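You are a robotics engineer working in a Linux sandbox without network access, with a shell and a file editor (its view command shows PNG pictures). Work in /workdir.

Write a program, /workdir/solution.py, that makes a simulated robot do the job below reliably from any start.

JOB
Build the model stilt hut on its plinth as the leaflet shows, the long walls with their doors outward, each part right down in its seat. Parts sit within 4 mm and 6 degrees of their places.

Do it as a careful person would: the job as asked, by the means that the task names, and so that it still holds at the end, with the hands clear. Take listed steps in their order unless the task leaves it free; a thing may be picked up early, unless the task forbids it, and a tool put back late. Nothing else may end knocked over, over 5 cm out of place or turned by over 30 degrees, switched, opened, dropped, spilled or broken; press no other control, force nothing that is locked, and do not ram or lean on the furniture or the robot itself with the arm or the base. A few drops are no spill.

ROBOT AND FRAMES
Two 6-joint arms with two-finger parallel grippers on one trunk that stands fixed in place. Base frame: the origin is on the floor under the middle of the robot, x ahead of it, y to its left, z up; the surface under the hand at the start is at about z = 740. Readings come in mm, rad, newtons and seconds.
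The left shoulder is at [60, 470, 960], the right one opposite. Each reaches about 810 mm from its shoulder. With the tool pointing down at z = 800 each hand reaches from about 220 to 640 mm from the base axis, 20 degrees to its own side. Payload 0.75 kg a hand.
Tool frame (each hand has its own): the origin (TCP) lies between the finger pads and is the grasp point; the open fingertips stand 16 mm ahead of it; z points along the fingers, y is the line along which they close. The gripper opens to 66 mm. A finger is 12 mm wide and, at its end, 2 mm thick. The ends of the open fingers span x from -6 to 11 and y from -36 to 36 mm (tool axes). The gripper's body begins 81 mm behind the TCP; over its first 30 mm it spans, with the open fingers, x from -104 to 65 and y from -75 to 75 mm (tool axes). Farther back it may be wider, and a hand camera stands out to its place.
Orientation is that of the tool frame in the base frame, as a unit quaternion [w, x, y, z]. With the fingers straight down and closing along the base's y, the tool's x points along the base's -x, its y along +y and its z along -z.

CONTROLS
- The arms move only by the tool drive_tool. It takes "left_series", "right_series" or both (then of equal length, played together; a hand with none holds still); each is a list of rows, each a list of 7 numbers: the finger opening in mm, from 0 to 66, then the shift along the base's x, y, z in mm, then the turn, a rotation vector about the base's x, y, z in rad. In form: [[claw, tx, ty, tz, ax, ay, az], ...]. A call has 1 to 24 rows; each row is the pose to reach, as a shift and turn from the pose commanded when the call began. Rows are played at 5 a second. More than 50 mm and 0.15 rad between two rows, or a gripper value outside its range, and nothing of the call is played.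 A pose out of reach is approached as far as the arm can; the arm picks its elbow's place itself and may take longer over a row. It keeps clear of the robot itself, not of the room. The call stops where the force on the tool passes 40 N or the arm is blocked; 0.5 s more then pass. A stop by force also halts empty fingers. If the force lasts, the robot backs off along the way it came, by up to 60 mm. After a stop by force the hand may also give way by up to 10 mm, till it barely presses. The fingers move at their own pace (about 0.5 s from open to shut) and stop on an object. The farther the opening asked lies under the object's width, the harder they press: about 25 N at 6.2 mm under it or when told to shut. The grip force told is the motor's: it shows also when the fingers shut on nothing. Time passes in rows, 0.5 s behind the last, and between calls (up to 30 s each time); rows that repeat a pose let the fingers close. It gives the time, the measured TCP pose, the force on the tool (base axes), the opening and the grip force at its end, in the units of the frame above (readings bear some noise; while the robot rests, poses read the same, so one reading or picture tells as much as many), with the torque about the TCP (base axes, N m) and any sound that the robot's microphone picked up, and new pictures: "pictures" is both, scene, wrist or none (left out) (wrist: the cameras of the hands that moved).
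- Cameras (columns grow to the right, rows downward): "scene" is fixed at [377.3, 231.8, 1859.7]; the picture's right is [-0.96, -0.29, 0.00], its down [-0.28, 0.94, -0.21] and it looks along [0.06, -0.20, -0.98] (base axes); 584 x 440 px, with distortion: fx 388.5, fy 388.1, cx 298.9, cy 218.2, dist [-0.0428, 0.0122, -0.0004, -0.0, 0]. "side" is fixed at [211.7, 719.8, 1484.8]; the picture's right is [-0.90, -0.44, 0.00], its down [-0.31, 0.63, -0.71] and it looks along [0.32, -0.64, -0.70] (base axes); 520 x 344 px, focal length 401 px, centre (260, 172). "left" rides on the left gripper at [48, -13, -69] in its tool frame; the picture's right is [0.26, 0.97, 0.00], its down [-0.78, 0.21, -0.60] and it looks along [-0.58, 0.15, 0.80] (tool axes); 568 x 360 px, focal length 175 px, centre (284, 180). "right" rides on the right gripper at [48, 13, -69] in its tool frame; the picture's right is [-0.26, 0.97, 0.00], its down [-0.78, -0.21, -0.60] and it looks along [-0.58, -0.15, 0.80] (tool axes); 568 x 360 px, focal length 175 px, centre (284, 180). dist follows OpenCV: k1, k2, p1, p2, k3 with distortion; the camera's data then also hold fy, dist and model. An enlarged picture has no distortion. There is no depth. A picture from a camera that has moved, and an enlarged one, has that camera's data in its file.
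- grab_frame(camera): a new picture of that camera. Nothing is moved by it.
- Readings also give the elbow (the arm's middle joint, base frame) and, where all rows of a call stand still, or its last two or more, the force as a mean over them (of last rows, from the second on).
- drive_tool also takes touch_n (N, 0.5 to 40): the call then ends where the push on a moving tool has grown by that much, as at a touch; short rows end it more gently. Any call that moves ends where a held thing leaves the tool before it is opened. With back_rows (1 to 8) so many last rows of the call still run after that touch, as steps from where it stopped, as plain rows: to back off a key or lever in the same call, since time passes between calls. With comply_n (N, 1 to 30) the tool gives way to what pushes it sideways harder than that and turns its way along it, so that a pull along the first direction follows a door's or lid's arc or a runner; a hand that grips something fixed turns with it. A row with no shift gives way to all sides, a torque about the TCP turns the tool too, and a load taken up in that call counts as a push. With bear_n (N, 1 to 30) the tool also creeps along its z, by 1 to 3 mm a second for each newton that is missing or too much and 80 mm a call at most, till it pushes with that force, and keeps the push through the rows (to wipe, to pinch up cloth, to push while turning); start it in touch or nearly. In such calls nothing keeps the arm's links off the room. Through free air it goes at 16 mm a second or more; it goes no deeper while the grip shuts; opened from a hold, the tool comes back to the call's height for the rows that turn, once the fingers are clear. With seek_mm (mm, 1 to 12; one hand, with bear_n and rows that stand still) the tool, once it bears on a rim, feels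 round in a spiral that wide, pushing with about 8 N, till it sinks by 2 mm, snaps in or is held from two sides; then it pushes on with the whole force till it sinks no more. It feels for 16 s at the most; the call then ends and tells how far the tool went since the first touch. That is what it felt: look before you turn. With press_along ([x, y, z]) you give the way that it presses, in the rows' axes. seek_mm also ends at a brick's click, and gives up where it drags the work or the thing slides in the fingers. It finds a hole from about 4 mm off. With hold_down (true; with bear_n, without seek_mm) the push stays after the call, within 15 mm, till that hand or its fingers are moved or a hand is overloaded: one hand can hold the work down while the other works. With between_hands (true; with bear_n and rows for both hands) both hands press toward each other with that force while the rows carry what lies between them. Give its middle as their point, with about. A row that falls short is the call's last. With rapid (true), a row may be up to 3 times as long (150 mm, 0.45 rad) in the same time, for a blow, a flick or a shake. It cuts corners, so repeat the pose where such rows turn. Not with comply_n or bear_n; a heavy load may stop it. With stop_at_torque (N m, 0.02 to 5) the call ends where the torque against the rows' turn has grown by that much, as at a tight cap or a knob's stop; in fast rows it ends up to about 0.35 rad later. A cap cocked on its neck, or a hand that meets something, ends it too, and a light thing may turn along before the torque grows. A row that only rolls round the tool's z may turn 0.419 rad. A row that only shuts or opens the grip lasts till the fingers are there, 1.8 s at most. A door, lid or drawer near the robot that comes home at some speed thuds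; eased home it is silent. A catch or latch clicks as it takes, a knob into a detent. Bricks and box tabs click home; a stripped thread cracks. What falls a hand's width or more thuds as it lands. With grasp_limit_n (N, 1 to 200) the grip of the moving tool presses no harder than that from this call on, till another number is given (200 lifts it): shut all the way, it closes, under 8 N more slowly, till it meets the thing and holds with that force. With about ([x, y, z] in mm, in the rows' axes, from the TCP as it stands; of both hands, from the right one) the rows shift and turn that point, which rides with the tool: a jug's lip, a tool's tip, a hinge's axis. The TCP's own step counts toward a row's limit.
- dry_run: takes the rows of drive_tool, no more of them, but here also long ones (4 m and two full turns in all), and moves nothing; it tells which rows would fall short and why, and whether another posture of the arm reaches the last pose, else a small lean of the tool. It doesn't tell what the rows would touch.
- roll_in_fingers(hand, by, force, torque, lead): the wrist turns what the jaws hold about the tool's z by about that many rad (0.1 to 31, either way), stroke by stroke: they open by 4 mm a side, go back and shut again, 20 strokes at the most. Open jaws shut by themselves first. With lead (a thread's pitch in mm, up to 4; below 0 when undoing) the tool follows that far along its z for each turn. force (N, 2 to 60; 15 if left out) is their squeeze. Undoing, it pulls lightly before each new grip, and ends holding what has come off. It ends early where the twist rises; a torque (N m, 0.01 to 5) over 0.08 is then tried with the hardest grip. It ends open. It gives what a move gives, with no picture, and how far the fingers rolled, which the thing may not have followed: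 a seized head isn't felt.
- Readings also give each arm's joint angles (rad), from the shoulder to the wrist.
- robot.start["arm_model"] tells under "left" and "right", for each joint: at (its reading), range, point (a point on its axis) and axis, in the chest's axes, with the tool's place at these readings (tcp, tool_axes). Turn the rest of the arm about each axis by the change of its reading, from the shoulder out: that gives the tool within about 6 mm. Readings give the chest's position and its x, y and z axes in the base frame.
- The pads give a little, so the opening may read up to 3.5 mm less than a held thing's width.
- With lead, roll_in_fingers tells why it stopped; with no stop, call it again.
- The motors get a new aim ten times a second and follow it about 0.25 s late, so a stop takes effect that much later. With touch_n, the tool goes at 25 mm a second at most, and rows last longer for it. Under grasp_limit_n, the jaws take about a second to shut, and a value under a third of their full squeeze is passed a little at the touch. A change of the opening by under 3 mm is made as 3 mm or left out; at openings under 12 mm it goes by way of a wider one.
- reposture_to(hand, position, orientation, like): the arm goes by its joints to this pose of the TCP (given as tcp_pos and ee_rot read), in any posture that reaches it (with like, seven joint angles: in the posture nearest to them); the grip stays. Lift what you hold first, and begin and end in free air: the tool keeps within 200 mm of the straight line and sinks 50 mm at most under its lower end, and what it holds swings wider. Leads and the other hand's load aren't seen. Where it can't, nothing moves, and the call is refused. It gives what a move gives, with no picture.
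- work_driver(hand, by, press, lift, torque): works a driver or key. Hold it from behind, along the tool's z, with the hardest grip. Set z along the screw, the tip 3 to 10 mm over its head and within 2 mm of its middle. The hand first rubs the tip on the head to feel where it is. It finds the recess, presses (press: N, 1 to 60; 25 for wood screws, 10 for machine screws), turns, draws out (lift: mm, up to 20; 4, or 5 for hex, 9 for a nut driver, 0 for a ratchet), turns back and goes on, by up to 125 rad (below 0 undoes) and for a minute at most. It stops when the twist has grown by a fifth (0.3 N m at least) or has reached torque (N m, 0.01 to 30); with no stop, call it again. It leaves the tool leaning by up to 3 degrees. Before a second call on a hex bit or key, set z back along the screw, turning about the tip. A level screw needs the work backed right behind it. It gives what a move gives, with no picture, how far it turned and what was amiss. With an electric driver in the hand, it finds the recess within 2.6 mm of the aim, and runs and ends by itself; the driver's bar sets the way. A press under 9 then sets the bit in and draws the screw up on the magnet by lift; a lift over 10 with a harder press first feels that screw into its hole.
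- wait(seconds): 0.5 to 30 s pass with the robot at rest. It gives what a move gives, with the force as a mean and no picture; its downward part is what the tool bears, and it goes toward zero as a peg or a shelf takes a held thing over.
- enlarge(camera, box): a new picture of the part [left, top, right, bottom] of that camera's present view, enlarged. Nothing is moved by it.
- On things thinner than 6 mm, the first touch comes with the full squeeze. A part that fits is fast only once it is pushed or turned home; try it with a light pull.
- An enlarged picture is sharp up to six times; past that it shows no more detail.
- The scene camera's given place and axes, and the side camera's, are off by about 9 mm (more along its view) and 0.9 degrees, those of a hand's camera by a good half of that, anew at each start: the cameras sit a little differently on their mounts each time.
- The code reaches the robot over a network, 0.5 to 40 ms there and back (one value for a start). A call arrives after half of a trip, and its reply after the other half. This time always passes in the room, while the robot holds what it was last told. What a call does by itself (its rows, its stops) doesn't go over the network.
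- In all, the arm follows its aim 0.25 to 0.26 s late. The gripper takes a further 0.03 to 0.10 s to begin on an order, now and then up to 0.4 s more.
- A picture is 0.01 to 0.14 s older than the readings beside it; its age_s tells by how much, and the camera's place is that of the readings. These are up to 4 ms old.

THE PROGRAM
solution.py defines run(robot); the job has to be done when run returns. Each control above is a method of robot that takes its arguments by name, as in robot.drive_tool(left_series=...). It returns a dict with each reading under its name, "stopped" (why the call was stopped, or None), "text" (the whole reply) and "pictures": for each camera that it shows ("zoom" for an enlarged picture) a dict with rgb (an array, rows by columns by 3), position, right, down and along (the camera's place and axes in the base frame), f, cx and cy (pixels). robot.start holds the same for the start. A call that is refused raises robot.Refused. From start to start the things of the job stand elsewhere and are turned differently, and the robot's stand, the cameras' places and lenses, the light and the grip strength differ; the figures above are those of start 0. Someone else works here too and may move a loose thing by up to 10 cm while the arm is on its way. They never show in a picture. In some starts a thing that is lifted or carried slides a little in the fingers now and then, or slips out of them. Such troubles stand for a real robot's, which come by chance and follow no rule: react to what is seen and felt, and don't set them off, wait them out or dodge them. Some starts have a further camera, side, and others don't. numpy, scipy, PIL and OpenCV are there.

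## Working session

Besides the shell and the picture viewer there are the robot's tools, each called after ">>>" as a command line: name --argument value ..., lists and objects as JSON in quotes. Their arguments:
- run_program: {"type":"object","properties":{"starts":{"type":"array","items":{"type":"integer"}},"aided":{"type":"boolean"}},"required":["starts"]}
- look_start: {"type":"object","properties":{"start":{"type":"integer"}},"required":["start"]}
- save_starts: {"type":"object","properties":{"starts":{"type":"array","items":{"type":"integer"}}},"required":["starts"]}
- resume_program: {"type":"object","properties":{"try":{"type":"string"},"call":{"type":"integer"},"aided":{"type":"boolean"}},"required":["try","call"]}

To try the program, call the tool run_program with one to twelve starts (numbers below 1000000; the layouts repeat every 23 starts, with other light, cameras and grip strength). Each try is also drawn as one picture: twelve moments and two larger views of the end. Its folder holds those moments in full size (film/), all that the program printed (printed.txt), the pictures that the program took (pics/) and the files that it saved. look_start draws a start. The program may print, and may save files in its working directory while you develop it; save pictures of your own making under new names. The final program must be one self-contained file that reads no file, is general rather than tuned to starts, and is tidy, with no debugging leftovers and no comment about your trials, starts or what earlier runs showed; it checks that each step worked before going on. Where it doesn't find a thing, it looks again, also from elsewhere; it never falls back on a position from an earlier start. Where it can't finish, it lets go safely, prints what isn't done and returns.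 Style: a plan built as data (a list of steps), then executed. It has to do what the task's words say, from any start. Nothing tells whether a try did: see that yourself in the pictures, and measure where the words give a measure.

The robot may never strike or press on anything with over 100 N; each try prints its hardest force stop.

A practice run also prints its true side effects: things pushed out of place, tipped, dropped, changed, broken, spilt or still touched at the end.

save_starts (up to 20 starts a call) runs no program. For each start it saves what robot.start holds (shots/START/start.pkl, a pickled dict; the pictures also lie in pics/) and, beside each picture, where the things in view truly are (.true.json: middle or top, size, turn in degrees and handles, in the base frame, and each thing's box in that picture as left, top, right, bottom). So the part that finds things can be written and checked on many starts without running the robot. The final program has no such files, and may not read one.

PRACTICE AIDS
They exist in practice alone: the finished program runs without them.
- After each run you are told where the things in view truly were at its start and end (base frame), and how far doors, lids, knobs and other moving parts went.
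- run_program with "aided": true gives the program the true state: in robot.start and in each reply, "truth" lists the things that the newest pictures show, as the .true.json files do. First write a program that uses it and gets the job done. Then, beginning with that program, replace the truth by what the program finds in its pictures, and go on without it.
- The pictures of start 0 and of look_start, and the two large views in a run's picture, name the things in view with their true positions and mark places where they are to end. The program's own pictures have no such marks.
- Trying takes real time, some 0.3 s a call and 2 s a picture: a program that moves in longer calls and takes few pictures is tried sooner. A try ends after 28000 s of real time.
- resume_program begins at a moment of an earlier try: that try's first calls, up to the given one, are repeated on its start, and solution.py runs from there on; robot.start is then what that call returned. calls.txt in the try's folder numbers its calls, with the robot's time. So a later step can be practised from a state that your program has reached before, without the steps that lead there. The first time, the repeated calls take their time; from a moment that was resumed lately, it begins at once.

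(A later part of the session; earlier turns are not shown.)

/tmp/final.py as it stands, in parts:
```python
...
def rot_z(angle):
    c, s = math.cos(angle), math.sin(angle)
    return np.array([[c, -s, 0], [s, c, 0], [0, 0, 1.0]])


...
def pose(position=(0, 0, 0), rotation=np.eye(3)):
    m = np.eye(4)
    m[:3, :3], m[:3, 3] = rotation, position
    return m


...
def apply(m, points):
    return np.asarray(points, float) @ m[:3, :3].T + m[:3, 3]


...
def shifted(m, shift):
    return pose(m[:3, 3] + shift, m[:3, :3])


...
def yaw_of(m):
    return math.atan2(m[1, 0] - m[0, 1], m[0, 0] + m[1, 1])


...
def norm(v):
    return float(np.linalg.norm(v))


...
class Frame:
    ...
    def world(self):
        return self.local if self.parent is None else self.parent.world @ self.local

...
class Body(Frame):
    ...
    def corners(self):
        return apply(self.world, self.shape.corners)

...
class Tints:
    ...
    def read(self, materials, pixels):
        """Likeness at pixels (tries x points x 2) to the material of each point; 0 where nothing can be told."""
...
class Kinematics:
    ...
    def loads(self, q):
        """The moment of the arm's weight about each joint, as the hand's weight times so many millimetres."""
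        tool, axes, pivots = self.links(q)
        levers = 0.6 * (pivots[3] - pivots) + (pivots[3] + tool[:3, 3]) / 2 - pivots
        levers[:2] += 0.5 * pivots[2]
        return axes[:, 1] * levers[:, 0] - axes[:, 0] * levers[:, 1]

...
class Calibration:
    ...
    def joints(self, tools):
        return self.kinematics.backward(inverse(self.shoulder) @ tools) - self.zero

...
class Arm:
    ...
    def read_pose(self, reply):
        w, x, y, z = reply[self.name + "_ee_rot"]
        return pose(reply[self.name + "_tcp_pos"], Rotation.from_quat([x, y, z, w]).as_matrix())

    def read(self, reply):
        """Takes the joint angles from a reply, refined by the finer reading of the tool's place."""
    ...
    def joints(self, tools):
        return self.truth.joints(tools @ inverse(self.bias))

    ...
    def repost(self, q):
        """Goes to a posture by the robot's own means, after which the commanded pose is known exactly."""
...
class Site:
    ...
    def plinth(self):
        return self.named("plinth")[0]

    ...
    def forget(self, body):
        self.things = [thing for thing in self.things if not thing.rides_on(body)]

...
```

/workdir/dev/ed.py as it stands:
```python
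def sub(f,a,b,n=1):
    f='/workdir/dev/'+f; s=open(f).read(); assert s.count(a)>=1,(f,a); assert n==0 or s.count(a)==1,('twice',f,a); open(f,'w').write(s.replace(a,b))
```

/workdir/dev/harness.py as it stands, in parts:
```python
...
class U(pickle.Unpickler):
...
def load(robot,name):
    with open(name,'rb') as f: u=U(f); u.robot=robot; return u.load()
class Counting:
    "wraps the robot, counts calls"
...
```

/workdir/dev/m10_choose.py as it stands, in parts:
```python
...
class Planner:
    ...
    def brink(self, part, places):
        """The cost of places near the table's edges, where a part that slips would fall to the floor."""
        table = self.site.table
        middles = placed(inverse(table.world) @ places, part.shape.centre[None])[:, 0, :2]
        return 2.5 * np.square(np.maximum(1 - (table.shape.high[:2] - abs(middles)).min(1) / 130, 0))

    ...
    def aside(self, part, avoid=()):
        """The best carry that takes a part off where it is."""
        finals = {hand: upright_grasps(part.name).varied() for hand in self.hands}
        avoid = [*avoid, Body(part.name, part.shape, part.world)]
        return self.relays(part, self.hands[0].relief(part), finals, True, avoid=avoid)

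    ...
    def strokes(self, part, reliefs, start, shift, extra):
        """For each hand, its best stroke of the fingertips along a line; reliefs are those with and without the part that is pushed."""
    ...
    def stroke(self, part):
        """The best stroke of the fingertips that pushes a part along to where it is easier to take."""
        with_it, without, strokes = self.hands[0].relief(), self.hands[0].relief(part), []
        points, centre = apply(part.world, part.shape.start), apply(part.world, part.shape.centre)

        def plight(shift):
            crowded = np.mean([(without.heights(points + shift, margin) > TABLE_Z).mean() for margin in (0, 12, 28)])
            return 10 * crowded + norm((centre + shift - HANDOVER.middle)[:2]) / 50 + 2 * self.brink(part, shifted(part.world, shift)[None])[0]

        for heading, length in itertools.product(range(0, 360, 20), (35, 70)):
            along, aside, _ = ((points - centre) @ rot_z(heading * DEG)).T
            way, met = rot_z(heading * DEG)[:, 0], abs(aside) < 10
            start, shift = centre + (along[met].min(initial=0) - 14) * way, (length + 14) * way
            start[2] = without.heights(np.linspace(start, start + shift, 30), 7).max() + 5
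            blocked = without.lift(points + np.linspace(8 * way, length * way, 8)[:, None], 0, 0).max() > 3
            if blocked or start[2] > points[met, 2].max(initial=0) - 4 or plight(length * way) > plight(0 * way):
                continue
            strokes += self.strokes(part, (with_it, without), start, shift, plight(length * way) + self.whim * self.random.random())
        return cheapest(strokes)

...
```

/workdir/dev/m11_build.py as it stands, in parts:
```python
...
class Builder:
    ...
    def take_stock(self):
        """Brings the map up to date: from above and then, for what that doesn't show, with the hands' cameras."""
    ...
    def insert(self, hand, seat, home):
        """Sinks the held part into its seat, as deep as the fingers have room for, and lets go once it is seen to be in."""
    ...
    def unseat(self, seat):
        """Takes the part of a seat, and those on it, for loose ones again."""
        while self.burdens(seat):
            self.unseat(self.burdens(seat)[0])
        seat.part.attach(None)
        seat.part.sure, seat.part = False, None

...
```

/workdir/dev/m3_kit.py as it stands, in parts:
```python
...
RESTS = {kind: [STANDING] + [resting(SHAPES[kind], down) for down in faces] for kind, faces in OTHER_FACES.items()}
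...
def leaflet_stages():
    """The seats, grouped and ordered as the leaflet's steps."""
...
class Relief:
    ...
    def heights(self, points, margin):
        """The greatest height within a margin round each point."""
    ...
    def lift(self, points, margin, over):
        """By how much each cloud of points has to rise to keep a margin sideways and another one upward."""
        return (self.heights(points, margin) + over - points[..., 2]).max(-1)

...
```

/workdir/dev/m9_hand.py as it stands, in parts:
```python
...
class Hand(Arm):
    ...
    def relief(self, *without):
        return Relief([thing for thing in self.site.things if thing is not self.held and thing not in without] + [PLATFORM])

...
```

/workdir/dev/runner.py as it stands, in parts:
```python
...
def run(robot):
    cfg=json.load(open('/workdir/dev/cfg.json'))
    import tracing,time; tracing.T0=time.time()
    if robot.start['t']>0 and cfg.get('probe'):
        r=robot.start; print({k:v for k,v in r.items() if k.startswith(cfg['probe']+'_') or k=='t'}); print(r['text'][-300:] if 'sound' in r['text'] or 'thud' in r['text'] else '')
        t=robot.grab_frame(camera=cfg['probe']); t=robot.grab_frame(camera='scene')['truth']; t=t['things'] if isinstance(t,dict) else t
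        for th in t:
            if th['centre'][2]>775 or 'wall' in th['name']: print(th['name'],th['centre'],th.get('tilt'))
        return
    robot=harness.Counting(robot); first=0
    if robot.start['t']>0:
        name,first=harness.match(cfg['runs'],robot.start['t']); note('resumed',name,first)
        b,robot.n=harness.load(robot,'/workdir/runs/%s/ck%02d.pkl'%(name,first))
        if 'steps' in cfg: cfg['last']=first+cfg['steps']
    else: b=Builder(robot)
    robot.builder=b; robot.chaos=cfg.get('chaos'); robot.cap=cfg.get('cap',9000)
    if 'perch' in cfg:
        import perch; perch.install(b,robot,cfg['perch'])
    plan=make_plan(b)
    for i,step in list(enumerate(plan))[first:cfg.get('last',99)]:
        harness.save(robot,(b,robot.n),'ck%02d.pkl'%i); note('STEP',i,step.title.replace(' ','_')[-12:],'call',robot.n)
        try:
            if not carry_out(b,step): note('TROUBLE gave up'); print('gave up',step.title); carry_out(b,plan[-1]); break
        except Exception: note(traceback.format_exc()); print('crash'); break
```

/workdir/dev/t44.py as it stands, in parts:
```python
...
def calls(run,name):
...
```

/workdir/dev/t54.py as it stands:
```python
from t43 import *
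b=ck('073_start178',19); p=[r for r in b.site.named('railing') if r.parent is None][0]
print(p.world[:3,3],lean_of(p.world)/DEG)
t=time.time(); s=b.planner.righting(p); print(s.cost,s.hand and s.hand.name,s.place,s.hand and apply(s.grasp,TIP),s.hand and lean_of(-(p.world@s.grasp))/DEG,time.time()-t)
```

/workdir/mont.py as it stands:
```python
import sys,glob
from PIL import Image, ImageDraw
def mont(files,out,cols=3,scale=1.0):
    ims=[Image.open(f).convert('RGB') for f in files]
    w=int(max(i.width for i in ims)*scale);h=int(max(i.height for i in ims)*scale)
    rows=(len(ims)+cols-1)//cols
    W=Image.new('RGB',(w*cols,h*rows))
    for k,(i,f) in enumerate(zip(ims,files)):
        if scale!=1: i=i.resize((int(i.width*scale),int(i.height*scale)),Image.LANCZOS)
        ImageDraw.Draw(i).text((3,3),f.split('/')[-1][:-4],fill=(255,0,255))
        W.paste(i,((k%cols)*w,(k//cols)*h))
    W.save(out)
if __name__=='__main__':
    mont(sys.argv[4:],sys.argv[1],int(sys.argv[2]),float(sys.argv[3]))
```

```bash
cd /workdir && cat dev/m6_arm.py | sed -n 120,250p; cat dev/m7_site.py
```

```text
    SAG, FRICTION = np.array([0, -23.5, -20, -70, -50, 0]) / 1e6, np.array([0, 13.5, 11, 0, 0, 0]) / 1e6
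    JERK = np.array([0.0018, 0.0013, 0.0018, 0.0016, 0.0014, 0.0018])

    def __init__(self, kinematics):
        self.kinematics = kinematics
        self.state = np.r_[np.zeros(6), 0.0025, 0.002, 0.001, 0.002, 0.0025, 0.002]
        self.covariance = np.diag([0.006 ** 2] * 6 + [0.0015 ** 2] * 6)

    def band(self, q):
        loads = self.kinematics.loads(q)
        return self.state[:6] + self.SAG * loads, np.maximum(self.state[6:] + self.FRICTION * abs(loads), 0.001)

    def leads(self, q, ways, present):
        """The leads that move joints these ways; the others keep their present ones, short of moving."""
        middle, half = self.band(q)
        return np.where(ways, middle + ways * half, np.clip(present, middle - 0.85 * half, middle + 0.85 * half))

    def loosen(self, q, change):
        """Grows the doubt with a change of the commands, as the pose that the motors aim at wanders."""
        jacobian = self.kinematics.jacobian(q)
        aim, turn = np.linalg.inv(jacobian), norm(change[:5])
        wander = np.repeat([min(0.045 * norm(jacobian[:3] @ change), 2.0), 1e-4 * min(norm(jacobian[3:] @ change), 0.3)], 3)
        self.covariance[:6, :6] += aim * wander @ aim.T
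        self.covariance += np.diag([0.0008 ** 2 + (0.002 * turn) ** 2] * 6 + [0.00002 ** 2 + (0.0002 * turn) ** 2] * 6)

    def learn(self, q, ways, lag, moved):
        """Takes in by how much the joints lagged behind their commands at the end of a move."""
        went = abs(moved) > 0.002
        ways = np.where(went, np.sign(moved), ways)
        for j in sorted(np.flatnonzero(ways), key=lambda j: not went[j]):
            row, miss = np.eye(12)[j] + ways[j] * np.eye(12)[6 + j], (lag - self.leads(q, ways, lag))[j]
            if went[j] or miss * ways[j] > 0:
                gain = self.covariance @ row / (row @ self.covariance @ row + self.JERK[j] ** 2)
                self.state += gain * miss
                self.covariance -= went[j] * np.outer(gain, row @ self.covariance)


class Arm:
    def __init__(self, robot, name):
        self.robot, self.name, self.side = robot, name, 1 if name == "left" else -1
        self.kinematics = Kinematics(self.side)
        self.slack, self.shoulder = Slack(self.kinematics), pose((60, 470 * self.side, 960))
        self.command, self.opening, self.astray = self.read_pose(robot.start), WIDEST, True
        mount = inverse(self.command) @ camera_pose(robot.start["pictures"][name])
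        self.truth = Calibration(self.kinematics, self.shoulder, mount)
        self.hand, self.bias = Frame(np.eye(4)), np.eye(4)
        self.camera = Frame(mount, self.hand)
        self.fingers = [Body("finger", finger_shape(s), np.eye(4), self.hand) for s in BOTH]
        self.read(robot.start)

    def read_pose(self, reply):
        w, x, y, z = reply[self.name + "_ee_rot"]
        return pose(reply[self.name + "_tcp_pos"], Rotation.from_quat([x, y, z, w]).as_matrix())

    def read(self, reply):
        """Takes the joint angles from a reply, refined by the finer reading of the tool's place."""
        q = np.delete(reply[self.name + "_joint angles"], 2)
        miss = gap_between(self.shoulder @ self.kinematics.forward(q), self.read_pose(reply))
        weight = 1 / np.array([0.1] * 3 + [0.0013] * 3)
        slope = self.kinematics.jacobian(q) * weight[:, None]
        self.q = q + np.linalg.solve(slope.T @ slope + np.eye(6) / 0.0007 ** 2, slope.T @ (miss * weight))
        self.width, self.reply = reply[self.name + "_grip_width"], reply
        self.update()

    def update(self):
        self.hand.local, self.camera.local = self.truth.tool(self.q) @ self.bias, self.truth.mount
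        for side, finger in zip(BOTH, self.fingers):
            finger.local = pose((0, side * self.width / 2, 0))

    def joints(self, tools):
        return self.truth.joints(tools @ inverse(self.bias))

    @property
    def commanded(self):
        return self.kinematics.backward(inverse(self.shoulder) @ self.command)

    def send(self, commands, **options):
        """Plays joint commands as rows, with more rows between those that lie too far apart."""
        tools, last = [], self.commanded
        self.slack.loosen(commands[-1], commands[-1] - last)
        for q in commands:
            gap = gap_between(self.kinematics.forward(last), self.kinematics.forward(q))
            count = math.ceil(max(norm(gap[:3]) / 44, norm(gap[3:]) / 0.13, 0.1))
            tools += [self.shoulder @ self.kinematics.forward(step) for step in np.linspace(last, q, count + 1)[1:]]
            last = q
        while tools:
            batch, tools = tools[:24], tools[24:]
            rows = [[float(self.opening), *map(float, gap_between(self.command, tool))] for tool in batch]
            reply = self.robot.drive_tool(**{self.name + "_series": rows}, **options)
            self.read(reply)
            self.command = batch[-1]
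            if reply["stopped"]:
                self.command, self.astray = self.shoulder @ self.kinematics.forward(self.q + self.slack.band(self.q)[0]), True
                return reply["stopped"]
        return None

    def follow(self, path, learn=True, hold=0):
        """Moves through joint angles, each joint's command leading it by its slack."""
        start, at, turned_at, ways, present, commands = self.q, self.q, self.q, np.zeros(6), self.commanded - self.q, []
        for q in path:
            moving = abs(q - at) > 0.0007
            turned_at = np.where(moving & (ways * (q - at) < 0), at, turned_at)
            ways, at = np.where(moving, np.sign(q - at), ways), np.where(moving, q, at)
            commands.append(q + self.slack.leads(q, ways, present))
        stopped = self.send(commands + [commands[-1]] * hold)
        if learn and not stopped:
            moved = np.where(turned_at == start, self.q - start, (at - turned_at) * (abs(at - turned_at) > 0.015))
            self.slack.learn(self.q, ways, commands[-1] - self.q, moved)
        return stopped

    def creep(self, goal, point, care, learn=True):
        """One short step toward a pose, by only those joints whose jerk costs less than it gains; care weighs the misses."""
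        now, slope = self.hand.world, self.kinematics.jacobian(self.q + self.truth.zero)
        slope[:3] += np.cross(slope[3:].T, now[:3, :3] @ point).T
        miss = np.r_[apply(goal, point) - apply(now, point), gap_between(now, goal)[3:]] * care
        slope, present, options = slope * care[:, None], self.commanded - self.q, []
        for used in itertools.product((0, 1), repeat=6):
            step = np.linalg.lstsq(slope * used, miss, rcond=None)[0] * used
            crossing = self.slack.leads(self.q, np.sign(step), present) - present
            jerks = used * (np.square(self.slack.JERK) + np.square(0.08 * crossing))
            options.append((np.square(miss - slope @ step).sum() + np.square(slope).sum(0) @ jerks, step))
        step = min(options, key=lambda option: option[0])[1]
        return self.follow([self.q + step], learn) if step.any() else None

    def repost(self, q):
        """Goes to a posture by the robot's own means, after which the commanded pose is known exactly."""
        tool, self.astray = self.shoulder @ self.kinematics.forward(q), False
        x, y, z, w = Rotation.from_matrix(tool[:3, :3]).as_quat()
        self.read(self.robot.reposture_to(hand=self.name, position=tool[:3, 3].tolist(), orientation=[w, x, y, z],
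                                          like=np.insert(q, 2, 0).tolist()))
        self.command = tool
from m6_arm import *
from tracing import note, show  # dev
# ---------------------------------------------------------------- what stands where


class Trouble(Exception):
    """Things aren't as they should be; the step has to begin again."""


def planar(body, shift, turn, rise=0.05, lean=0.05):
    """Covariance, in a body's own axes, of sliding and turning on a level surface."""
    axes = np.kron(np.eye(2), body.world[:3, :3])
    return axes.T @ spread(shift, turn, rise, lean) @ axes


def lengthwise(body, shift):
    """Covariance, in a body's own axes, of sliding on a level surface the way that its outline changes least."""
    way = np.eye(6)[(np.ptp(body.shape.corners, axis=0) * (abs(body.world[2, :3]) < 0.7)).argmax()]
    return np.outer(way, way) * shift ** 2


def footprint(body):
    return cv2.convexHull(body.corners[:, :2].astype(np.float32))


def common_area(a, b):
    return cv2.intersectConvexConvex(footprint(a), footprint(b))[0]


class Site:
    """The table and the things on it, as the cameras show them."""

    def __init__(self, robot):
        self.robot, self.lenses = robot, robot.start["pictures"]
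        self.scene = Frame(camera_pose(self.lenses["scene"]))
        self.table = Body("table", SHAPES["table"], upright(570, 0, TABLE_Z))
        self.things, self.refuted, self.suspects = [], [], []

    def named(self, *kinds):
        return [thing for thing in self.things if thing.name in kinds]

    @property
    def plinth(self):
        return self.named("plinth")[0]

    def enlarge(self, camera, middle, zoom):
        size = np.array(self.lenses[camera]["rgb"].shape[1::-1])
        part = np.rint(size / zoom).astype(int)
        corner = np.clip(np.rint(middle - part / 2).astype(int), 0, size - part)
        return self.robot.enlarge(camera=camera, box=[*corner.tolist(), *(corner + part).tolist()])["pictures"]["zoom"]

    def panorama(self, camera, frame):
        """The tints of a sharp picture of as much of the table as a camera has in view."""
        whole = self.robot.grab_frame(camera=camera)["pictures"][camera]
        shot, distance = Shot(whole, frame), 1.1 * (frame.world[2, 3] - TABLE_Z)
        zoom = float(np.clip(distance / shot.f, 2, 3.5))
        area = [(x, y, 0) for x in range(-340, 341, 20) for y in range(-700, 701, 20)]
        wanted = shot.project(apply(self.table.world, area + [(x, y, 260) for x in (200, 280) for y in range(-300, 301, 20)]))
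        pitch = 0.9 * shot.size / zoom
        wanted = wanted[shot.holds(wanted, 0.05 * shot.size * (frame is not self.scene))]
        cells = np.unique((wanted - wanted.min(0)) // pitch, axis=0)
        tiles = [self.enlarge(camera, wanted.min(0) + (cell + 0.5) * pitch, zoom) for cell in cells]
        return Tints(Shot(stitch(whole, tiles), frame), distance)

    def ground(self):
        return Relief([thing for thing in self.things if thing.name != "leaflet"])

    def spots(self, pitch, anywhere):
        """Points all over the table before the leaflet; if anywhere, also on the things that stand there."""
        spots = apply(self.table.world, [(x, y, 0) for x in range(-296, 297, pitch) for y in range(-600, 601, pitch)])
        for leaflet in self.named("leaflet"):
            x, y, _ = apply(inverse(leaflet.world), spots).T
            spots = spots[(x < 0) | (abs(y) > leaflet.shape.high[1])]
        if not anywhere:
            return spots
        relief = self.ground()
        levels = [np.c_[spots[:, :2], relief.heights(spots, margin)] for margin in (0, 14)]
        return np.vstack([levels[0], levels[1][levels[1][:, 2] > levels[0][:, 2] + 8]])

    def rate(self, tints, body):
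        """Fits a body to the picture and tells how well its edges and colours agree, up to 2."""
        others = [thing for thing in self.things if thing is not body] + [self.table]
        doubt = planar(body, 4, 6, *(1, 7) * body.tumbled) if body.parent is None else spread(0.5, 0.1, 0.05, 2)
        fit = Fit([(tints.shot, [body])], {body: doubt}, others).search((3.0,), 300, 150).settle((6, 3))
        stamp = Stamp(tints.shot, body, others)
        return (fit.support(body)[0] + float(stamp.scores(tints, stamp.anchor[None])[0])) * min(1.0, 0.3 + stamp.in_view)

    def lacking(self, kind):
        return KIT.get(kind, 1) - len(self.named(kind))

    def find(self, tints, kind, anyhow=False, hidden_by=()):
        """Adds the missing things of a kind that the picture shows standing on the table or, if anyhow, resting in any way."""
        while self.lacking(kind):
            tints.cover(self.things + list(hidden_by), self.table)
            rests = RESTS[kind] if anyhow else [STANDING]
            spots = self.spots(8 if kind == "plinth" else 4, anyhow)
            places = likely_poses(tints, kind, rests, spots, 3 + 2 * len(rests) + 3 * self.lacking(kind))
            if kind == "flag":
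                places += [place @ upright(0, 0, 0, turn * DEG) for place in places[:1] for turn in range(15, 360, 15) if place[2, 2] > 0.99]
            hopefuls = [Body(kind, SHAPES[kind], place) for place in places]
            if anyhow:
                hopefuls += [Body(kind, SHAPES[kind], place, tumbled=True) for place in tumbled_poses(tints, kind, self.ground(), 14)]
            if not self.adopt(tints, kind, hopefuls, 0.85):
                return

    def find_in_rack(self, tints):
        for rack in self.named("rack") if self.lacking("stilt") else ():
            tints.cover([], self.table)
            self.adopt(tints, "stilt", [Body("stilt", SHAPES["stilt"], pose((46 * i, 0, RACK_FLOOR)), rack) for i in range(-2, 3)], 0.5)

    def adopt(self, tints, kind, hopefuls, least):
        """Takes the best rated of some bodies for real, as many as are missing; tells whether it took any."""
        unlikely = lambda body: 0.12 * body.tumbled + 0.08 * lean_of(body.world) / math.pi
        rated = sorted(((self.rate(tints, body) - unlikely(body), body) for body in hopefuls), key=lambda item: -item[0])
        note(kind, [(round(float(r), 2), *b.middle.round().astype(int).tolist(), round(lean_of(b.world) / DEG), "rT"[b.tumbled]) for r, b in rated[:self.lacking(kind) + 2]])  # dev
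        before = len(self.things)
        for rating, body in rated:
            if rating > max(least, 0.7 * rated[0][0]) and self.lacking(kind) and not self.clashes(body):
                self.things.append(body)
                body.sure = rating > least + 0.45 and not body.tumbled and lean_of(body.world) < 150 * DEG
                body.rating = rating  # dev
        return len(self.things) > before

    def clashes(self, body):
        """Whether a body would be where another one is, at the table's far edges, or where a closer look has shown none."""
        bottom, (x, y, _) = body.corners[:, 2].min(), apply(inverse(self.table.world), body.middle)
        rivals = [other for other in self.things if not body.rides_on(other) and other.corners[:, 2].max() > bottom + 12]
        overlaps = (common_area(body, other) / cv2.contourArea(footprint(body)) for other in rivals)
        return (max(overlaps, default=0) > (0.15 if bottom < TABLE_Z + 10 and not body.tumbled else 0.6)
                or x > self.table.shape.high[0] - 45 or abs(y) > self.table.shape.high[1] - 10
                or any(other.name == body.name and abs(other.corners - body.corners).max() < 5 for other in self.refuted))

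    def forget(self, body):
        self.things = [thing for thing in self.things if not thing.rides_on(body)]

    def reinstate(self):
        """Takes back the parts that a close look has shown but faintly, where no better ones have been found."""
        faint, self.refuted = [part for part in self.refuted if part.sure], []
        for part in sorted(faint, key=lambda part: -part.support):
            if self.lacking(part.name) and not self.clashes(part):
                self.things.append(part)

    def follow_plinth(self, tints):
        """Finds the plinth again, with what stands on it, if it has been moved."""
        plinth, given = self.plinth, self.plinth.local
        tints.cover([], self.table)
        best = self.rate(tints, plinth), plinth.local
        for plinth.local in likely_poses(tints, "plinth", [STANDING], self.spots(8, False), 8) if best[0] < 1.4 else ():
            best = max(best, (self.rate(tints, plinth), plinth.local), key=lambda item: item[0])
        note("  plinth", best[0], gap_between(given, best[1]) * [1, 1, 1, 57, 57, 57])  # dev
        plinth.local = best[1] if norm(best[1][:3, 3] - given[:3, 3]) > 3 else given

    def check(self, tints):
        """Follows the things off the plinth, and forgets those that the picture doesn't bear out."""
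        tints.cover([], self.table)
        for thing in [thing for thing in self.things if thing.name != "leaflet" and not thing.rides_on(self.plinth)]:
            given, corners = thing.local, thing.corners
            hidden = Stamp(tints.shot, thing, self.things).in_view < 0.5
            rating = self.rate(tints, thing) + 0.2 * (thing.parent is not None)
            if hidden or abs(thing.corners - corners).max() < 4:
                thing.local = given
            if rating < 0.8 and not hidden:
                note("  gone", thing.name, thing.world[:3, 3], rating)  # dev
                self.forget(thing)
            elif rating < 1.1:
                thing.sure = False

    def complete(self, tints, hidden_by=()):
        """Looks for all that is missing."""
        self.find(tints, "rack", False, hidden_by)
        self.find_in_rack(tints)
        for kind in KIT:
            self.find(tints, kind, True, hidden_by)
        show("review", Fit([(tints.shot, self.things + [self.table])], {}).settle((3,)))  # dev

    @property
    def whole(self):
        return not any(map(self.lacking, KIT))

    def find_leaflet(self, shot):
        """Tries the stand all along the back of the table and keeps the place where its rim shows best."""
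        leaflet = Body("leaflet", SHAPES["leaflet"], self.table.world @ upright(90, 0, 0))
        corners = leaflet.shape.solids[0].corners[[0, 3, 7, 4]]
        rim = np.concatenate([np.linspace(a, b, 40)[2:-2] for a, b in zip(corners, np.roll(corners, -1, 0))]).reshape(4, -1, 3)
        places = [self.table.world @ upright(x, y, 0, yaw * DEG)
                  for x in range(20, 170, 5) for y in range(-250, 251, 6) for yaw in range(-6, 7, 2)]
        pixels = shot.project(np.einsum("nij,skj->nski", np.array(places), np.c_["-1", rim, np.ones((4, 36, 1))])[..., :3])
        across = unit(pixels[:, :, -1:] - pixels[:, :, :1])[..., ::-1] * (1, -1)
        slopes = [look_up(image, pixels.reshape(len(places), -1, 2)).reshape(-1, 4, 36, 3) for image in shot.slope(3.0)[:2]]
        change = np.linalg.norm(slopes[0] * across[..., :1] + slopes[1] * across[..., 1:], axis=-1)
        scores = np.sqrt((change / (change + 0.1)).mean(2) + 0.05).sum(1)
        results = []
        for i in np.argsort(-scores)[:12]:
            leaflet.local = places[i]
            fit = Fit([(shot, [leaflet])], {leaflet: planar(leaflet, 4, 1)}, self.things + [self.table]).settle((8, 4))
            results.append((fit.support(leaflet)[0] + scores[i], leaflet.local))
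        note("leaflet", [(round(float(r), 2), *m[:2, 3].round().tolist()) for r, m in results[:5]])  # dev
        leaflet.local = max(results, key=lambda item: item[0])[1]
        self.things.append(leaflet)

    def level_camera(self, shot):
        """Corrects the scene camera's height and lean by the known sizes of the things, which all stand on the table."""
        things = [thing for thing in self.things if thing.name != "leaflet"]
        free = {thing: planar(thing, 15, 2) for thing in things if thing.parent is None}
        free[self.scene] = planar(self.scene, 0.1, 0.01, 10, 0.7)
        Fit([(shot, things)], free, self.things + [self.table]).settle((6, 3, 3))

    def first_survey(self):
        tints = self.panorama("scene", self.scene)
        self.table.local = tints.table_pose()
        for kind in ("plinth", "rack"):
            self.find(tints, kind)
        if self.lacking("plinth"):
            raise Trouble("the plinth isn't to be seen")
        self.level_camera(tints.shot)
        self.table.local = tints.table_pose()
        self.find_leaflet(tints.shot)
        self.find_in_rack(tints)
        for kind in KIT:
            if kind != "stilt":
                self.find(tints, kind)
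        self.level_camera(tints.shot)
        self.table.local = tints.table_pose()
        show("survey", Fit([(tints.shot, self.things + [self.table])], {}).settle((3,)))  # dev

    def hand_shot(self, arm, target=None, zoom=1.0):
        """A picture from a hand's camera, enlarged round a point if one is given."""
        if target is None:
            return Shot(self.robot.grab_frame(camera=arm.name)["pictures"][arm.name], arm.camera)
        middle = Shot(self.lenses[arm.name], arm.camera).project(target)
        return Shot(self.enlarge(arm.name, middle, zoom), arm.camera)

    def sight_fingers(self, arm):
        """Finds how the camera sits on the hand from the outline of the fingers."""
        shot = self.hand_shot(arm, apply(arm.hand.world, (0, 0, 0)), 2.0)
        free = {arm.camera: arm.truth.doubt(None) + spread(0.3, 0.1)}
        fit = Fit([(shot, arm.fingers)], free, [self.table]).search((12.0, 6.0, 3.0)).settle((8, 4, 3))
        support = fit.support(*arm.fingers)[0]
        show("fingers", fit)  # dev
        if support > 0.6:
            arm.truth.learn(None, *fit.evidence(arm.camera, spread(0.15, 0.1)))
        arm.update()
        return support > 0.6

    def sight_room(self, arm):
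        """Finds where a hand truly is from the things that its camera sees."""
        shot, best = self.hand_shot(arm), (0.0, None)
        things, doubt = [thing for thing in self.things if thing.name != "leaflet"], arm.truth.doubt(arm.q) + spread(1, 0.3)
        given, random = arm.camera.world, np.random.default_rng(1)
        for attempt in range(8):
            shot.frame = Frame(given @ nudge(random.multivariate_normal(np.zeros(6), doubt) * (attempt > 0)))
            fit = Fit([(shot, things)], {shot.frame: doubt}, self.things + arm.fingers + [self.table])
            support, count = fit.search((8.0, 5.0, 3.0)).settle((10, 4, 3)).support(*things)
            if support > best[0] and count > 60:
                best = support, fit.evidence(shot.frame, spread(0.4, 0.08))
            if best[0] > 0.68:
                break
        show("room", fit)  # dev
        note("room", attempt, round(best[0], 2), best[1] and twist_between(given, best[1][0]) * [1, 1, 1, 57, 57, 57])  # dev
        if best[0] > 0.55:
            arm.truth.learn(arm.q, *best[1])
        arm.update()
        return best[0] > 0.55
```

```bash
cd /workdir && awk '/STEP 17/{f=1} f{print}' runs/088_start289/log.txt | grep -v "votes\|  each\|alone\|hover\|lower\|  #" | cut -c1-200 | sed -n 30,110p; ls runs/088_start289
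```

```text
wall [(1.49, 460, -36, 773, 90, 'r'), (1.0, 458, -36, 773, 90, 'r'), (0.81, 444, -38, 793, 0, 'r')]
== RELAY end right cost 4.27 tilt 23.0 at [ 0.    4.97 26.76]   t 770.3
  look end [  0.94 165.56] vote 0.8 all [   0.89 1167.96] bias [ 0.75 -0.43  0.39  0.03 -0.07 -0.06] sd [0.61 0.62 0.05 0.05 0.05 0.44]
  look end [  0.93 181.52] vote 0.81 all [   0.87 1119.16] bias [ 0.63 -0.49  0.46 -0.05 -0.2  -0.09] sd [0.61 0.62 0.05 0.05 0.05 0.39]
  gripped 13.0 13.9 [ 0.16  0.27  1.5  -0.   -0.01 -0.  ]
  view [0. 0. 0.] 17
  look end [ 0.84 84.28] vote 0.0 all [  0.82 261.56] bias [ 0.72  0.18 -0.12  0.02 -0.1  -0.  ] sd [0.21 0.46 0.29 0.59 0.27 0.38]
  in hand [-0.23 -0.05 -0.47 -0.11  0.19  0.04]
  look end [ 0.87 84.92] vote 0.0 all [  0.82 261.04] bias [ 0.54  0.11  0.22  0.09 -0.1   0.01] sd [0.16 0.35 0.22 0.45 0.21 0.3 ]
  in hand [-0.27 -0.05 -0.48 -0.08  0.24  0.07]
  rests -0.4
  look end [ 0.89 89.36] vote -0.13 all [  0.82 248.28] bias [ 0.74  0.01  0.04  0.15 -0.1   0.02] sd [0.79 0.8  0.05 0.05 0.05 0.48]
== RELAY end left cost 5.13 tilt 46.0 at [ 0.   -4.37 27.4 ]   t 820.3
  look end [  0.89 251.44] vote 0.88 all [  0.81 652.  ] bias [ 0.29 -0.5   0.19 -0.17  0.24  0.02] sd [0.71 0.72 0.05 0.05 0.05 0.33]
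  look end [  0.88 283.12] vote 0.89 all [  0.82 639.04] bias [ 0.4  -0.54  0.15 -0.3   0.26  0.11] sd [0.7  0.71 0.05 0.05 0.05 0.3 ]
  gripped 13.0 13.9 [ 5.04  0.89  3.54 -0.03 -0.02  0.01]
  view [0. 0. 0.] 18
  look end [ 0.96 69.6 ] vote 0.74 all [  0.93 261.04] bias [ 0.29  0.    0.07  0.07  0.02 -0.05] sd [0.17 0.56 0.34 1.19 0.38 0.46]
  in hand [-0.05 -0.4   0.84 -0.62 -0.67 -0.58]
  look end [ 0.9  70.24] vote 0.73 all [  0.91 170.6 ] bias [ 0.35  0.03  0.16  0.06  0.11 -0.04] sd [0.14 0.47 0.31 1.09 0.33 0.4 ]
  in hand [-0.   -0.4   0.84 -0.72 -0.77 -0.66]
  rests -0.25
  look end [  0.86 145.32] vote -0.22 all [  0.95 392.2 ] bias [ 0.09 -0.45 -0.36  0.    0.1   0.01] sd [0.82 0.84 0.05 0.05 0.05 0.33]
TROUBLE no part can be brought to the place of the front long wall
  plinth 1.29 [ 1.14  0.58 -0.05  0.23 -0.02 -0.13]
== examine wall [430.18 -38.73 774.77]
  look wall [   0.79 1141.64] vote 0.91 all [  0.92 806.32] bias [ 0.51  0.03 -0.44  0.09  0.03 -0.1 ] sd [0.79 0.29 0.78 0.31 0.24 0.25]
TROUBLE no part can be brought to the place of the front long wall
  plinth 1.27 [ 0.76  0.43 -0.05  0.23 -0.02 -0.07]
== examine wall [431.88 -39.4  778.5 ]
  look wall [   0.79 1039.04] vote 0.92 all [  0.87 896.72] bias [ 0.78 -0.3   0.34  0.12 -0.36 -0.05] sd [0.71 0.05 0.69 0.05 0.23 0.05]
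TROUBLE no part can be brought to the place of the front long wall
  plinth 1.26 [ 0.42  0.52 -0.04  0.22 -0.02  0.  ]
== examine wall [432.3  -39.08 778.52]
  look wall [   0.79 1030.08] vote 0.93 all [  0.91 738.12] bias [ 0.37 -0.21 -0.09  0.14 -0.11 -0.05] sd [0.67 0.05 0.68 0.05 0.23 0.05]
TROUBLE no part can be brought to the place of the front long wall
  plinth 1.27 [ 0.21  0.48 -0.03  0.22 -0.01  0.01]
== examine wall [432.46 -39.16 778.52]
  look wall [   0.83 1093.76] vote 0.89 all [  0.89 938.08] bias [ 0.04  0.14 -0.39  0.08 -0.2  -0.02] sd [0.66 0.05 0.66 0.05 0.21 0.05]
TROUBLE no part can be brought to the place of the front long wall
  plinth 1.28 [ 0.41  0.3  -0.04  0.21 -0.02 -0.12]
== examine wall [432.67 -39.4  778.51]
  look wall [   0.82 1072.16] vote 0.9 all [  0.91 946.76] bias [ 0.12  0.18 -0.26  0.06 -0.05 -0.04] sd [0.67 0.05 0.65 0.05 0.2  0.05]
TROUBLE no part can be brought to the place of the front long wall
  plinth 1.26 [ 0.2   0.33 -0.04  0.2  -0.01 -0.11]
== examine wall [432.72 -39.33 778.51]
  look wall [  0.81 970.32] vote 0.93 all [  0.82 892.12] bias [ 0.2   0.28 -0.43  0.07  0.1  -0.14] sd [0.71 0.05 0.69 0.05 0.23 0.05]
TROUBLE no part can be brought to the place of the front long wall
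  plinth 1.27 [-0.21  0.42 -0.03  0.2  -0.01  0.03]
== examine wall [432.27 -39.4  778.52]
  look wall [   0.81 1081.84] vote 0.93 all [  0.91 909.64] bias [-0.37  0.11 -0.2   0.06 -0.09 -0.04] sd [0.71 0.05 0.69 0.05 0.22 0.05]
TROUBLE no part can be brought to the place of the front long wall
TROUBLE gave up
calls.jsonl
calls.txt
ck00.pkl
ck01.pkl
ck02.pkl
ck03.pkl
ck04.pkl
ck05.pkl
ck06.pkl
ck07.pkl
ck08.pkl
ck09.pkl
ck10.pkl
ck11.pkl
ck12.pkl
ck13.pkl
ck14.pkl
ck15.pkl
ck16.pkl
ck17.pkl
film
film.png
fits
log.txt
pics
printed.txt
solution.py
```

```bash
cd /workdir && python3 - <<'E'
import sys; sys.path.insert(0,'dev')
from ed import sub
sub('harness.py','''    with open(name,'rb') as f: u=U(f); u.robot=robot; return u.load()
''','''    with open(name,'rb') as f: u=U(f); u.robot=robot; o=u.load()
    for old,new in zip(o[0].seats,[s for st in m3_kit.leaflet_stages() for s in st]):
        for k,v in new.__dict__.items():
            if k not in ('part','guides'): setattr(old,k,v)
    for h in o[0].hands: h.agreement=np.ones(2)
    return o
''')
E
cat > dev/t71.py <<'E'
import sys; sys.path.insert(0,'/workdir/dev')
from m11_build import *
import harness,time
class R: pass
b,n=harness.load(R(),'/workdir/runs/088_start289/ck17.pkl')
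site=b.site
seat=[s for s in b.seats if s.label=='front long wall'][0]
w=seat.part; 
for s in b.seats:
    if s.kind=='end' and s.part: p=s.part; s.part=None; site.forget(p)
b.unseat(seat)
print(site.plinth.world[:3,3],yaw_of(site.plinth.world)/DEG)
yaw=yaw_of(site.plinth.world)
for k,rest in enumerate(RESTS['wall'][1:3]):
  for flip in (0,180):
    for dyaw in (0,):
        m=rot_z(yaw+(flip+dyaw)*DEG)
        P=pose((0,0,0),m)@rest
        w.local=P; w.local=shifted(P,np.array([458,-35,776.5])-w.middle)
        t=time.time()
        print(k,flip,w.corners.min(0).round(),w.corners.max(0).round(),'aside',b.planner.aside(w).cost)
        s=b.planner.stroke(w); print('  stroke',s.cost,s.place,time.time()-t)
E
python3 dev/t71.py; python3 dev/end.py a.jpg 088_start289:470,-30 2>&1 | tail -1; cat dev/end.py
```

```text
[515.24 -35.15 740.06] -84.15396470639982
0 0 [424. -92. 768.] [490.  21. 785.] aside inf
  stroke inf None 0.7879495620727539
0 180 [426. -91. 768.] [492.  22. 785.] aside inf
  stroke inf None 0.3508186340332031
1 0 [426. -91. 768.] [492.  22. 785.] aside inf
  stroke inf None 0.35799217224121094
1 180 [424. -92. 768.] [490.  21. 785.] aside inf
  stroke inf None 0.34775638580322266
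NameError: name 'glob' is not defined. Did you forget to import 'glob'?
"end.py out runs... : the last scene panorama of each run, cropped round a point (run:x,y)"
import sys; sys.path.insert(0,'/workdir/dev')
from t54 import *
ims=[]
for a in sys.argv[2:]:
    run,at=a.split(':')[:2]; x,y=map(float,at.split(','))
    ns=sorted(int(os.path.basename(f).split('_')[0]) for f in glob.glob('runs/%s/pics/*_scene.png'%run))
    n=ns[-1] if a.count(':')<2 else next(k for k in ns if k>int(a.split(':')[2]))
    b=ck(run,2); shot=Shot(panorama(run,n),b.site.scene); c=shot.project(np.array([x,y,760.])).astype(int); r=220
    im=np.pad(shot.rgb,((r,r),(r,r),(0,0)))[c[1]:c[1]+2*r,c[0]:c[0]+2*r][...,::-1].copy(); cv2.putText(im,run[9:]+' '+str(n),(4,16),0,.55,(255,0,255),2); ims.append(im)
ims+=[0*ims[0]]*(-len(ims)%3); cv2.imwrite('v/'+sys.argv[1],np.vstack([np.hstack(ims[i:i+3]) for i in range(0,len(ims),3)]),[1,90])
```

```bash
cd /workdir && sed -i 's/^from t54 import \*/from t54 import *\nimport glob, os/' dev/end.py && python3 dev/end.py a.jpg 088_start289:470,-30 2>&1 | tail -1; ls runs/088_start289/fits | tail -5
```

```text
NameError: name 'panorama' is not defined
123_look.jpg
124_review.jpg
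125_look.jpg
126_review.jpg
127_look.jpg
```

View /workdir/v/a.jpg

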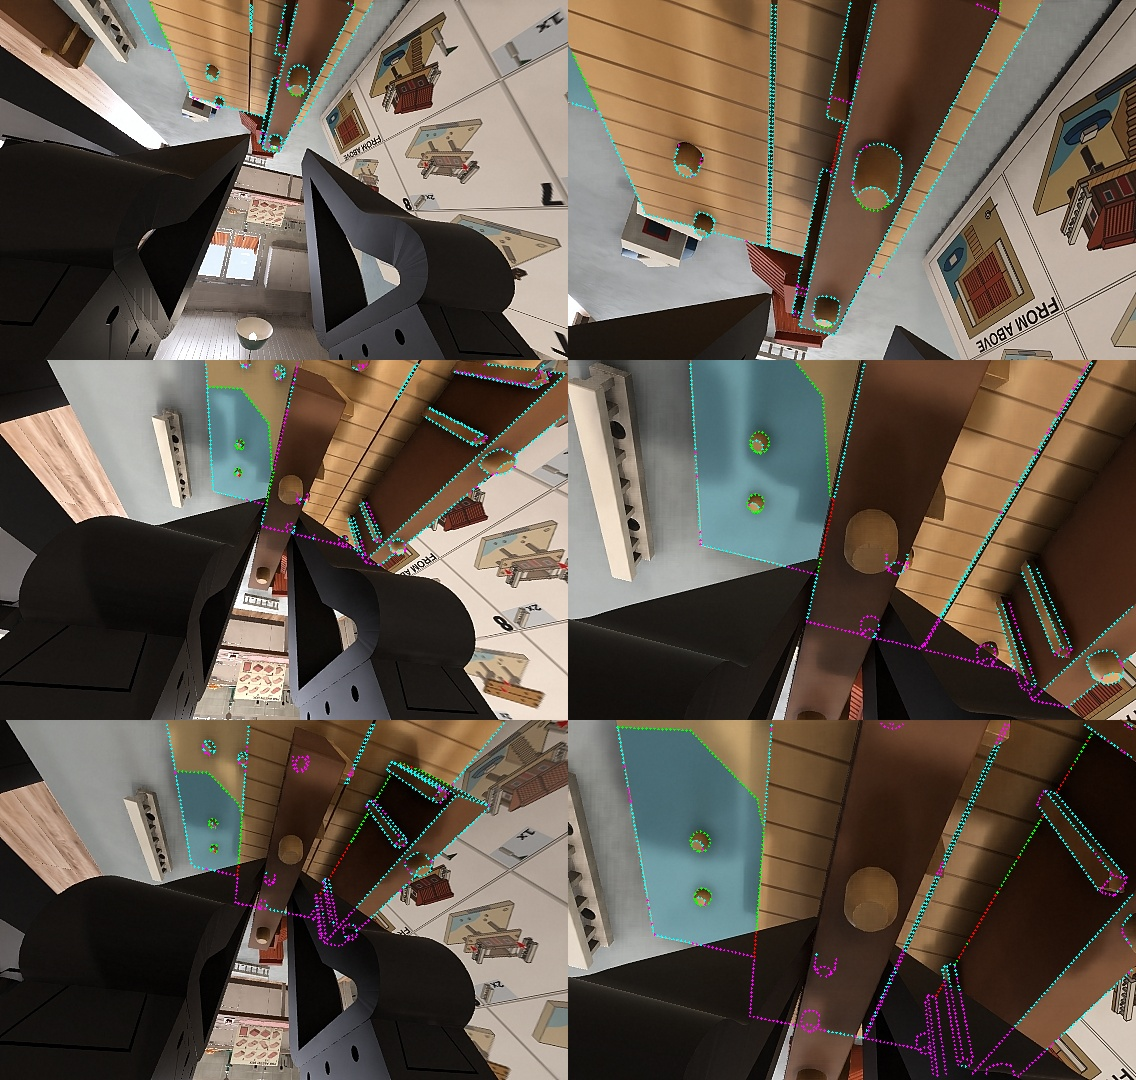

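```bash
cd /workdir && python3 mont.py v/a.jpg 1 1.0 runs/088_start289/fits/127_look.jpg runs/088_start289/fits/125_look.jpg 2>&1 | tail -1; grep -n "def panorama" dev/*.py; python3 -c "
import cv2
im=cv2.imread('runs/088_start289/fits/126_review.jpg'); print(im.shape)"
```

```text
dev/m7_site.py:52:    def panorama(self, camera, frame):
(1058, 1584, 3)
```

View /workdir/runs/088_start289/fits/127_look.jpg

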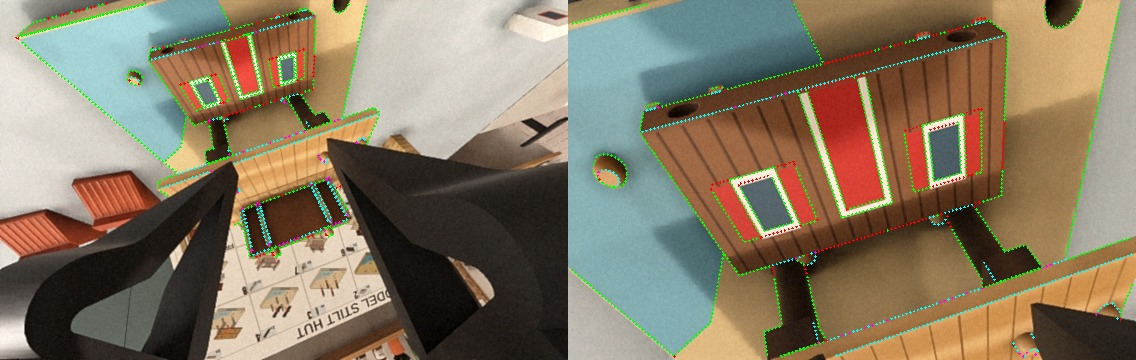

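```bash
cd /workdir && python3 - <<'E'
import sys; sys.path.insert(0,'dev')
from ed import sub
sub('m10_choose.py','''        points, centre = apply(part.world, part.shape.start), apply(part.world, part.shape.centre)

''','''        points, centre = apply(part.world, part.shape.start), apply(part.world, part.shape.centre)
        beside = self.hands[0].relief(part, *(thing for thing in self.site.things if thing.corners[:, 2].min() > points[:, 2].max()))

''')
sub('m10_choose.py','''blocked = without.lift(''','''blocked = beside.lift(''')
E
python3 dev/t71.py
```

```text
[515.24 -35.15 740.06] -84.15396470639982
0 0 [424. -92. 768.] [490.  21. 785.] aside inf
  stroke inf None 0.7262341976165771
0 180 [426. -91. 768.] [492.  22. 785.] aside inf
  stroke 13.635597514538574 [-8.51 48.26  0.  ] 0.43671560287475586
1 0 [426. -91. 768.] [492.  22. 785.] aside inf
  stroke inf None 0.34783315658569336
1 180 [424. -92. 768.] [490.  21. 785.] aside inf
  stroke inf None 0.3440682888031006
```

```bash
cd /workdir && cat >> dev/t71.py <<'E'
self=b.planner; part=w
with_it, without = self.hands[0].relief(), self.hands[0].relief(part)
points, centre = apply(part.world, part.shape.start), apply(part.world, part.shape.centre)
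beside = self.hands[0].relief(part, *(thing for thing in self.site.things if thing.corners[:, 2].min() > points[:, 2].max()))
def plight(shift):
    crowded = np.mean([(without.heights(points + shift, margin) > TABLE_Z).mean() for margin in (0, 12, 28)])
    return 10 * crowded + norm((centre + shift - HANDOVER.middle)[:2]) / 50 + 2 * self.brink(part, shifted(part.world, shift)[None])[0]
for heading, length in itertools.product(range(0, 360, 20), (35, 70)):
    along, aside, _ = ((points - centre) @ rot_z(heading * DEG)).T
    way, met = rot_z(heading * DEG)[:, 0], abs(aside) < 10
    start, shift = centre + (along[met].min(initial=0) - 14) * way, (length + 14) * way
    start[2] = without.heights(np.linspace(start, start + shift, 30), 7).max() + 5
    blocked = beside.lift(points + np.linspace(8 * way, length * way, 8)[:, None], 0, 0).max()
    print(heading,length,round(blocked,1),start.round(),points[met, 2].max(initial=0).round(),round(plight(length*way)-plight(0*way),1),[round(s.cost,1) for s in self.strokes(part, (with_it, without), start, shift,0)])
E
python3 dev/t71.py | tail -36
```

```text
0 35 55.6 [415. -35. 769.] 782.0 0.7 [np.float64(1.8), np.float64(0.8)]
0 70 55.6 [415. -35. 839.] 782.0 1.4 [np.float64(1.3), np.float64(0.8)]
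20 35 55.4 [415. -50. 769.] 782.0 0.6 [np.float64(1.6), np.float64(0.7)]
20 70 55.5 [415. -50. 839.] 782.0 1.2 [np.float64(1.2), np.float64(0.9)]
40 35 55.0 [418. -66. 769.] 782.0 0.4 [np.float64(2.1), np.float64(0.7)]
40 70 55.3 [418. -66. 838.] 782.0 1.0 [np.float64(1.2), np.float64(0.9)]
60 35 54.5 [420. -95. 769.] 785.0 0.2 [np.float64(2.1), np.float64(0.6)]
60 70 55.3 [420. -95. 774.] 785.0 0.3 [np.float64(2.0), np.float64(0.7)]
80 35 3.6 [ 442. -107.  776.] 785.0 0.0 [np.float64(4.3), np.float64(0.6)]
80 70 53.7 [ 442. -107.  776.] 785.0 -0.5 [np.float64(3.8), np.float64(0.7)]
100 35 3.6 [ 466. -103.  769.] 785.0 -0.2 [np.float64(inf), np.float64(1.6)]
100 70 3.6 [ 466. -103.  775.] 785.0 -1.0 [np.float64(inf), np.float64(0.7)]
120 35 3.4 [491. -99. 839.] 785.0 -0.4 [np.float64(2.6), np.float64(0.5)]
120 70 3.4 [491. -99. 839.] 785.0 -1.7 [np.float64(2.7), np.float64(0.5)]
140 35 3.6 [500. -73. 839.] 785.0 -1.2 [np.float64(2.3), np.float64(0.6)]
140 70 3.6 [500. -73. 839.] 785.0 -3.8 [np.float64(2.4), np.float64(0.6)]
160 35 3.6 [506. -54. 839.] 782.0 -1.7 [np.float64(2.2), np.float64(0.7)]
160 70 3.6 [506. -54. 839.] 782.0 -5.1 [np.float64(2.0), np.float64(0.7)]
180 35 3.6 [494. -35. 839.] 782.0 -2.0 [np.float64(1.4), np.float64(0.8)]
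180 70 3.6 [494. -35. 839.] 782.0 -6.2 [np.float64(1.3), np.float64(0.7)]
200 35 3.6 [494. -21. 839.] 782.0 -1.8 [np.float64(1.3), np.float64(1.0)]
200 70 3.6 [494. -21. 839.] 782.0 -5.7 [np.float64(1.2), np.float64(0.9)]
220 35 3.6 [499.   2. 838.] 782.0 -1.0 [np.float64(1.6), np.float64(1.1)]
220 70 3.6 [499.   2. 838.] 782.0 -3.8 [np.float64(1.6), np.float64(1.1)]
240 35 3.6 [487.  22. 838.] 785.0 -0.5 [np.float64(1.1), np.float64(1.2)]
240 70 3.7 [487.  22. 838.] 785.0 -1.7 [np.float64(1.1), np.float64(1.2)]
260 35 3.7 [467.  36. 769.] 785.0 0.2 [np.float64(2.2), np.float64(inf)]
260 70 3.7 [467.  36. 769.] 785.0 -0.2 [np.float64(2.1), np.float64(4.1)]
280 35 3.6 [443.  32. 776.] 785.0 0.4 [np.float64(1.1), np.float64(1.9)]
280 70 3.7 [443.  32. 776.] 785.0 0.5 [np.float64(1.6), np.float64(1.8)]
300 35 40.1 [418.  28. 776.] 785.0 0.5 [np.float64(0.9), np.float64(1.1)]
300 70 53.5 [418.  28. 776.] 785.0 0.9 [np.float64(1.5), np.float64(1.2)]
320 35 55.5 [409.   3. 776.] 785.0 0.7 [np.float64(1.2), np.float64(0.8)]
320 70 55.6 [409.   3. 776.] 785.0 1.3 [np.float64(1.7), np.float64(1.2)]
340 35 55.3 [411. -19. 769.] 782.0 0.7 [np.float64(2.0), np.float64(1.2)]
340 70 55.6 [411. -19. 839.] 782.0 1.4 [np.float64(1.4), np.float64(0.6)]
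```

```bash
cd /workdir && python3 - <<'E'
import sys; sys.path.insert(0,'dev')
from ed import sub
sub('m10_choose.py','''[:, None], 0, 0).max() > 3''','''[:, None], 0, 0).max() > 4.5''')
sub('runner.py','''    if robot.start['t']>0:
        name,first''','''    mid=cfg.get('mid')
    if mid and robot.start['t']>mid['after']:
        b,_=harness.load(robot,'/workdir/runs/%s/ck%02d.pkl'%(mid['run'],mid['ck'])); first=mid['step']; robot.n=mid['call']; cfg['last']=mid['last']
        rec=[json.loads(l) for l in open('/workdir/runs/%s/calls.jsonl'%mid['run'])]
        for h in b.hands:
            h.read(robot.start); h.held=None; h.bias=np.eye(4); h.opening=float(np.clip(h.width,0,66)); h.command=h.read_pose(robot.start); h.repost(h.joints(h.parking))
        for s in b.seats[::-1]:
            if s.label in mid['unseat'] and s.part: p=s.part; b.unseat(s); b.site.forget(p)
        b.take_stock()
    elif robot.start['t']>0:
        name,first''')
E
tail -12 runs/088_start289/calls.txt; python3 dev/t71.py | head -9
```

```text
917 968.2 s enlarge
918 968.2 s enlarge
919 968.2 s enlarge
920 968.3 s enlarge
921 968.3 s enlarge
922 968.3 s enlarge
923 974.3 s drive_tool
924 974.3 s grab_frame
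925 974.3 s enlarge
926 978.9 s drive_tool
927 979.7 s drive_tool
928 983.4 s drive_tool
[515.24 -35.15 740.06] -84.15396470639982
0 0 [424. -92. 768.] [490.  21. 785.] aside inf
  stroke 12.269104219968627 [-14.59  82.72   0.  ] 0.9641335010528564
0 180 [426. -91. 768.] [492.  22. 785.] aside inf
  stroke 13.517300740939605 [-14.59  82.72   0.  ] 0.4965837001800537
1 0 [426. -91. 768.] [492.  22. 785.] aside inf
  stroke 13.517300740939605 [-14.59  82.72   0.  ] 0.48918628692626953
1 180 [424. -92. 768.] [490.  21. 785.] aside inf
  stroke 12.269104219968627 [-14.59  82.72   0.  ] 0.5491373538970947
```

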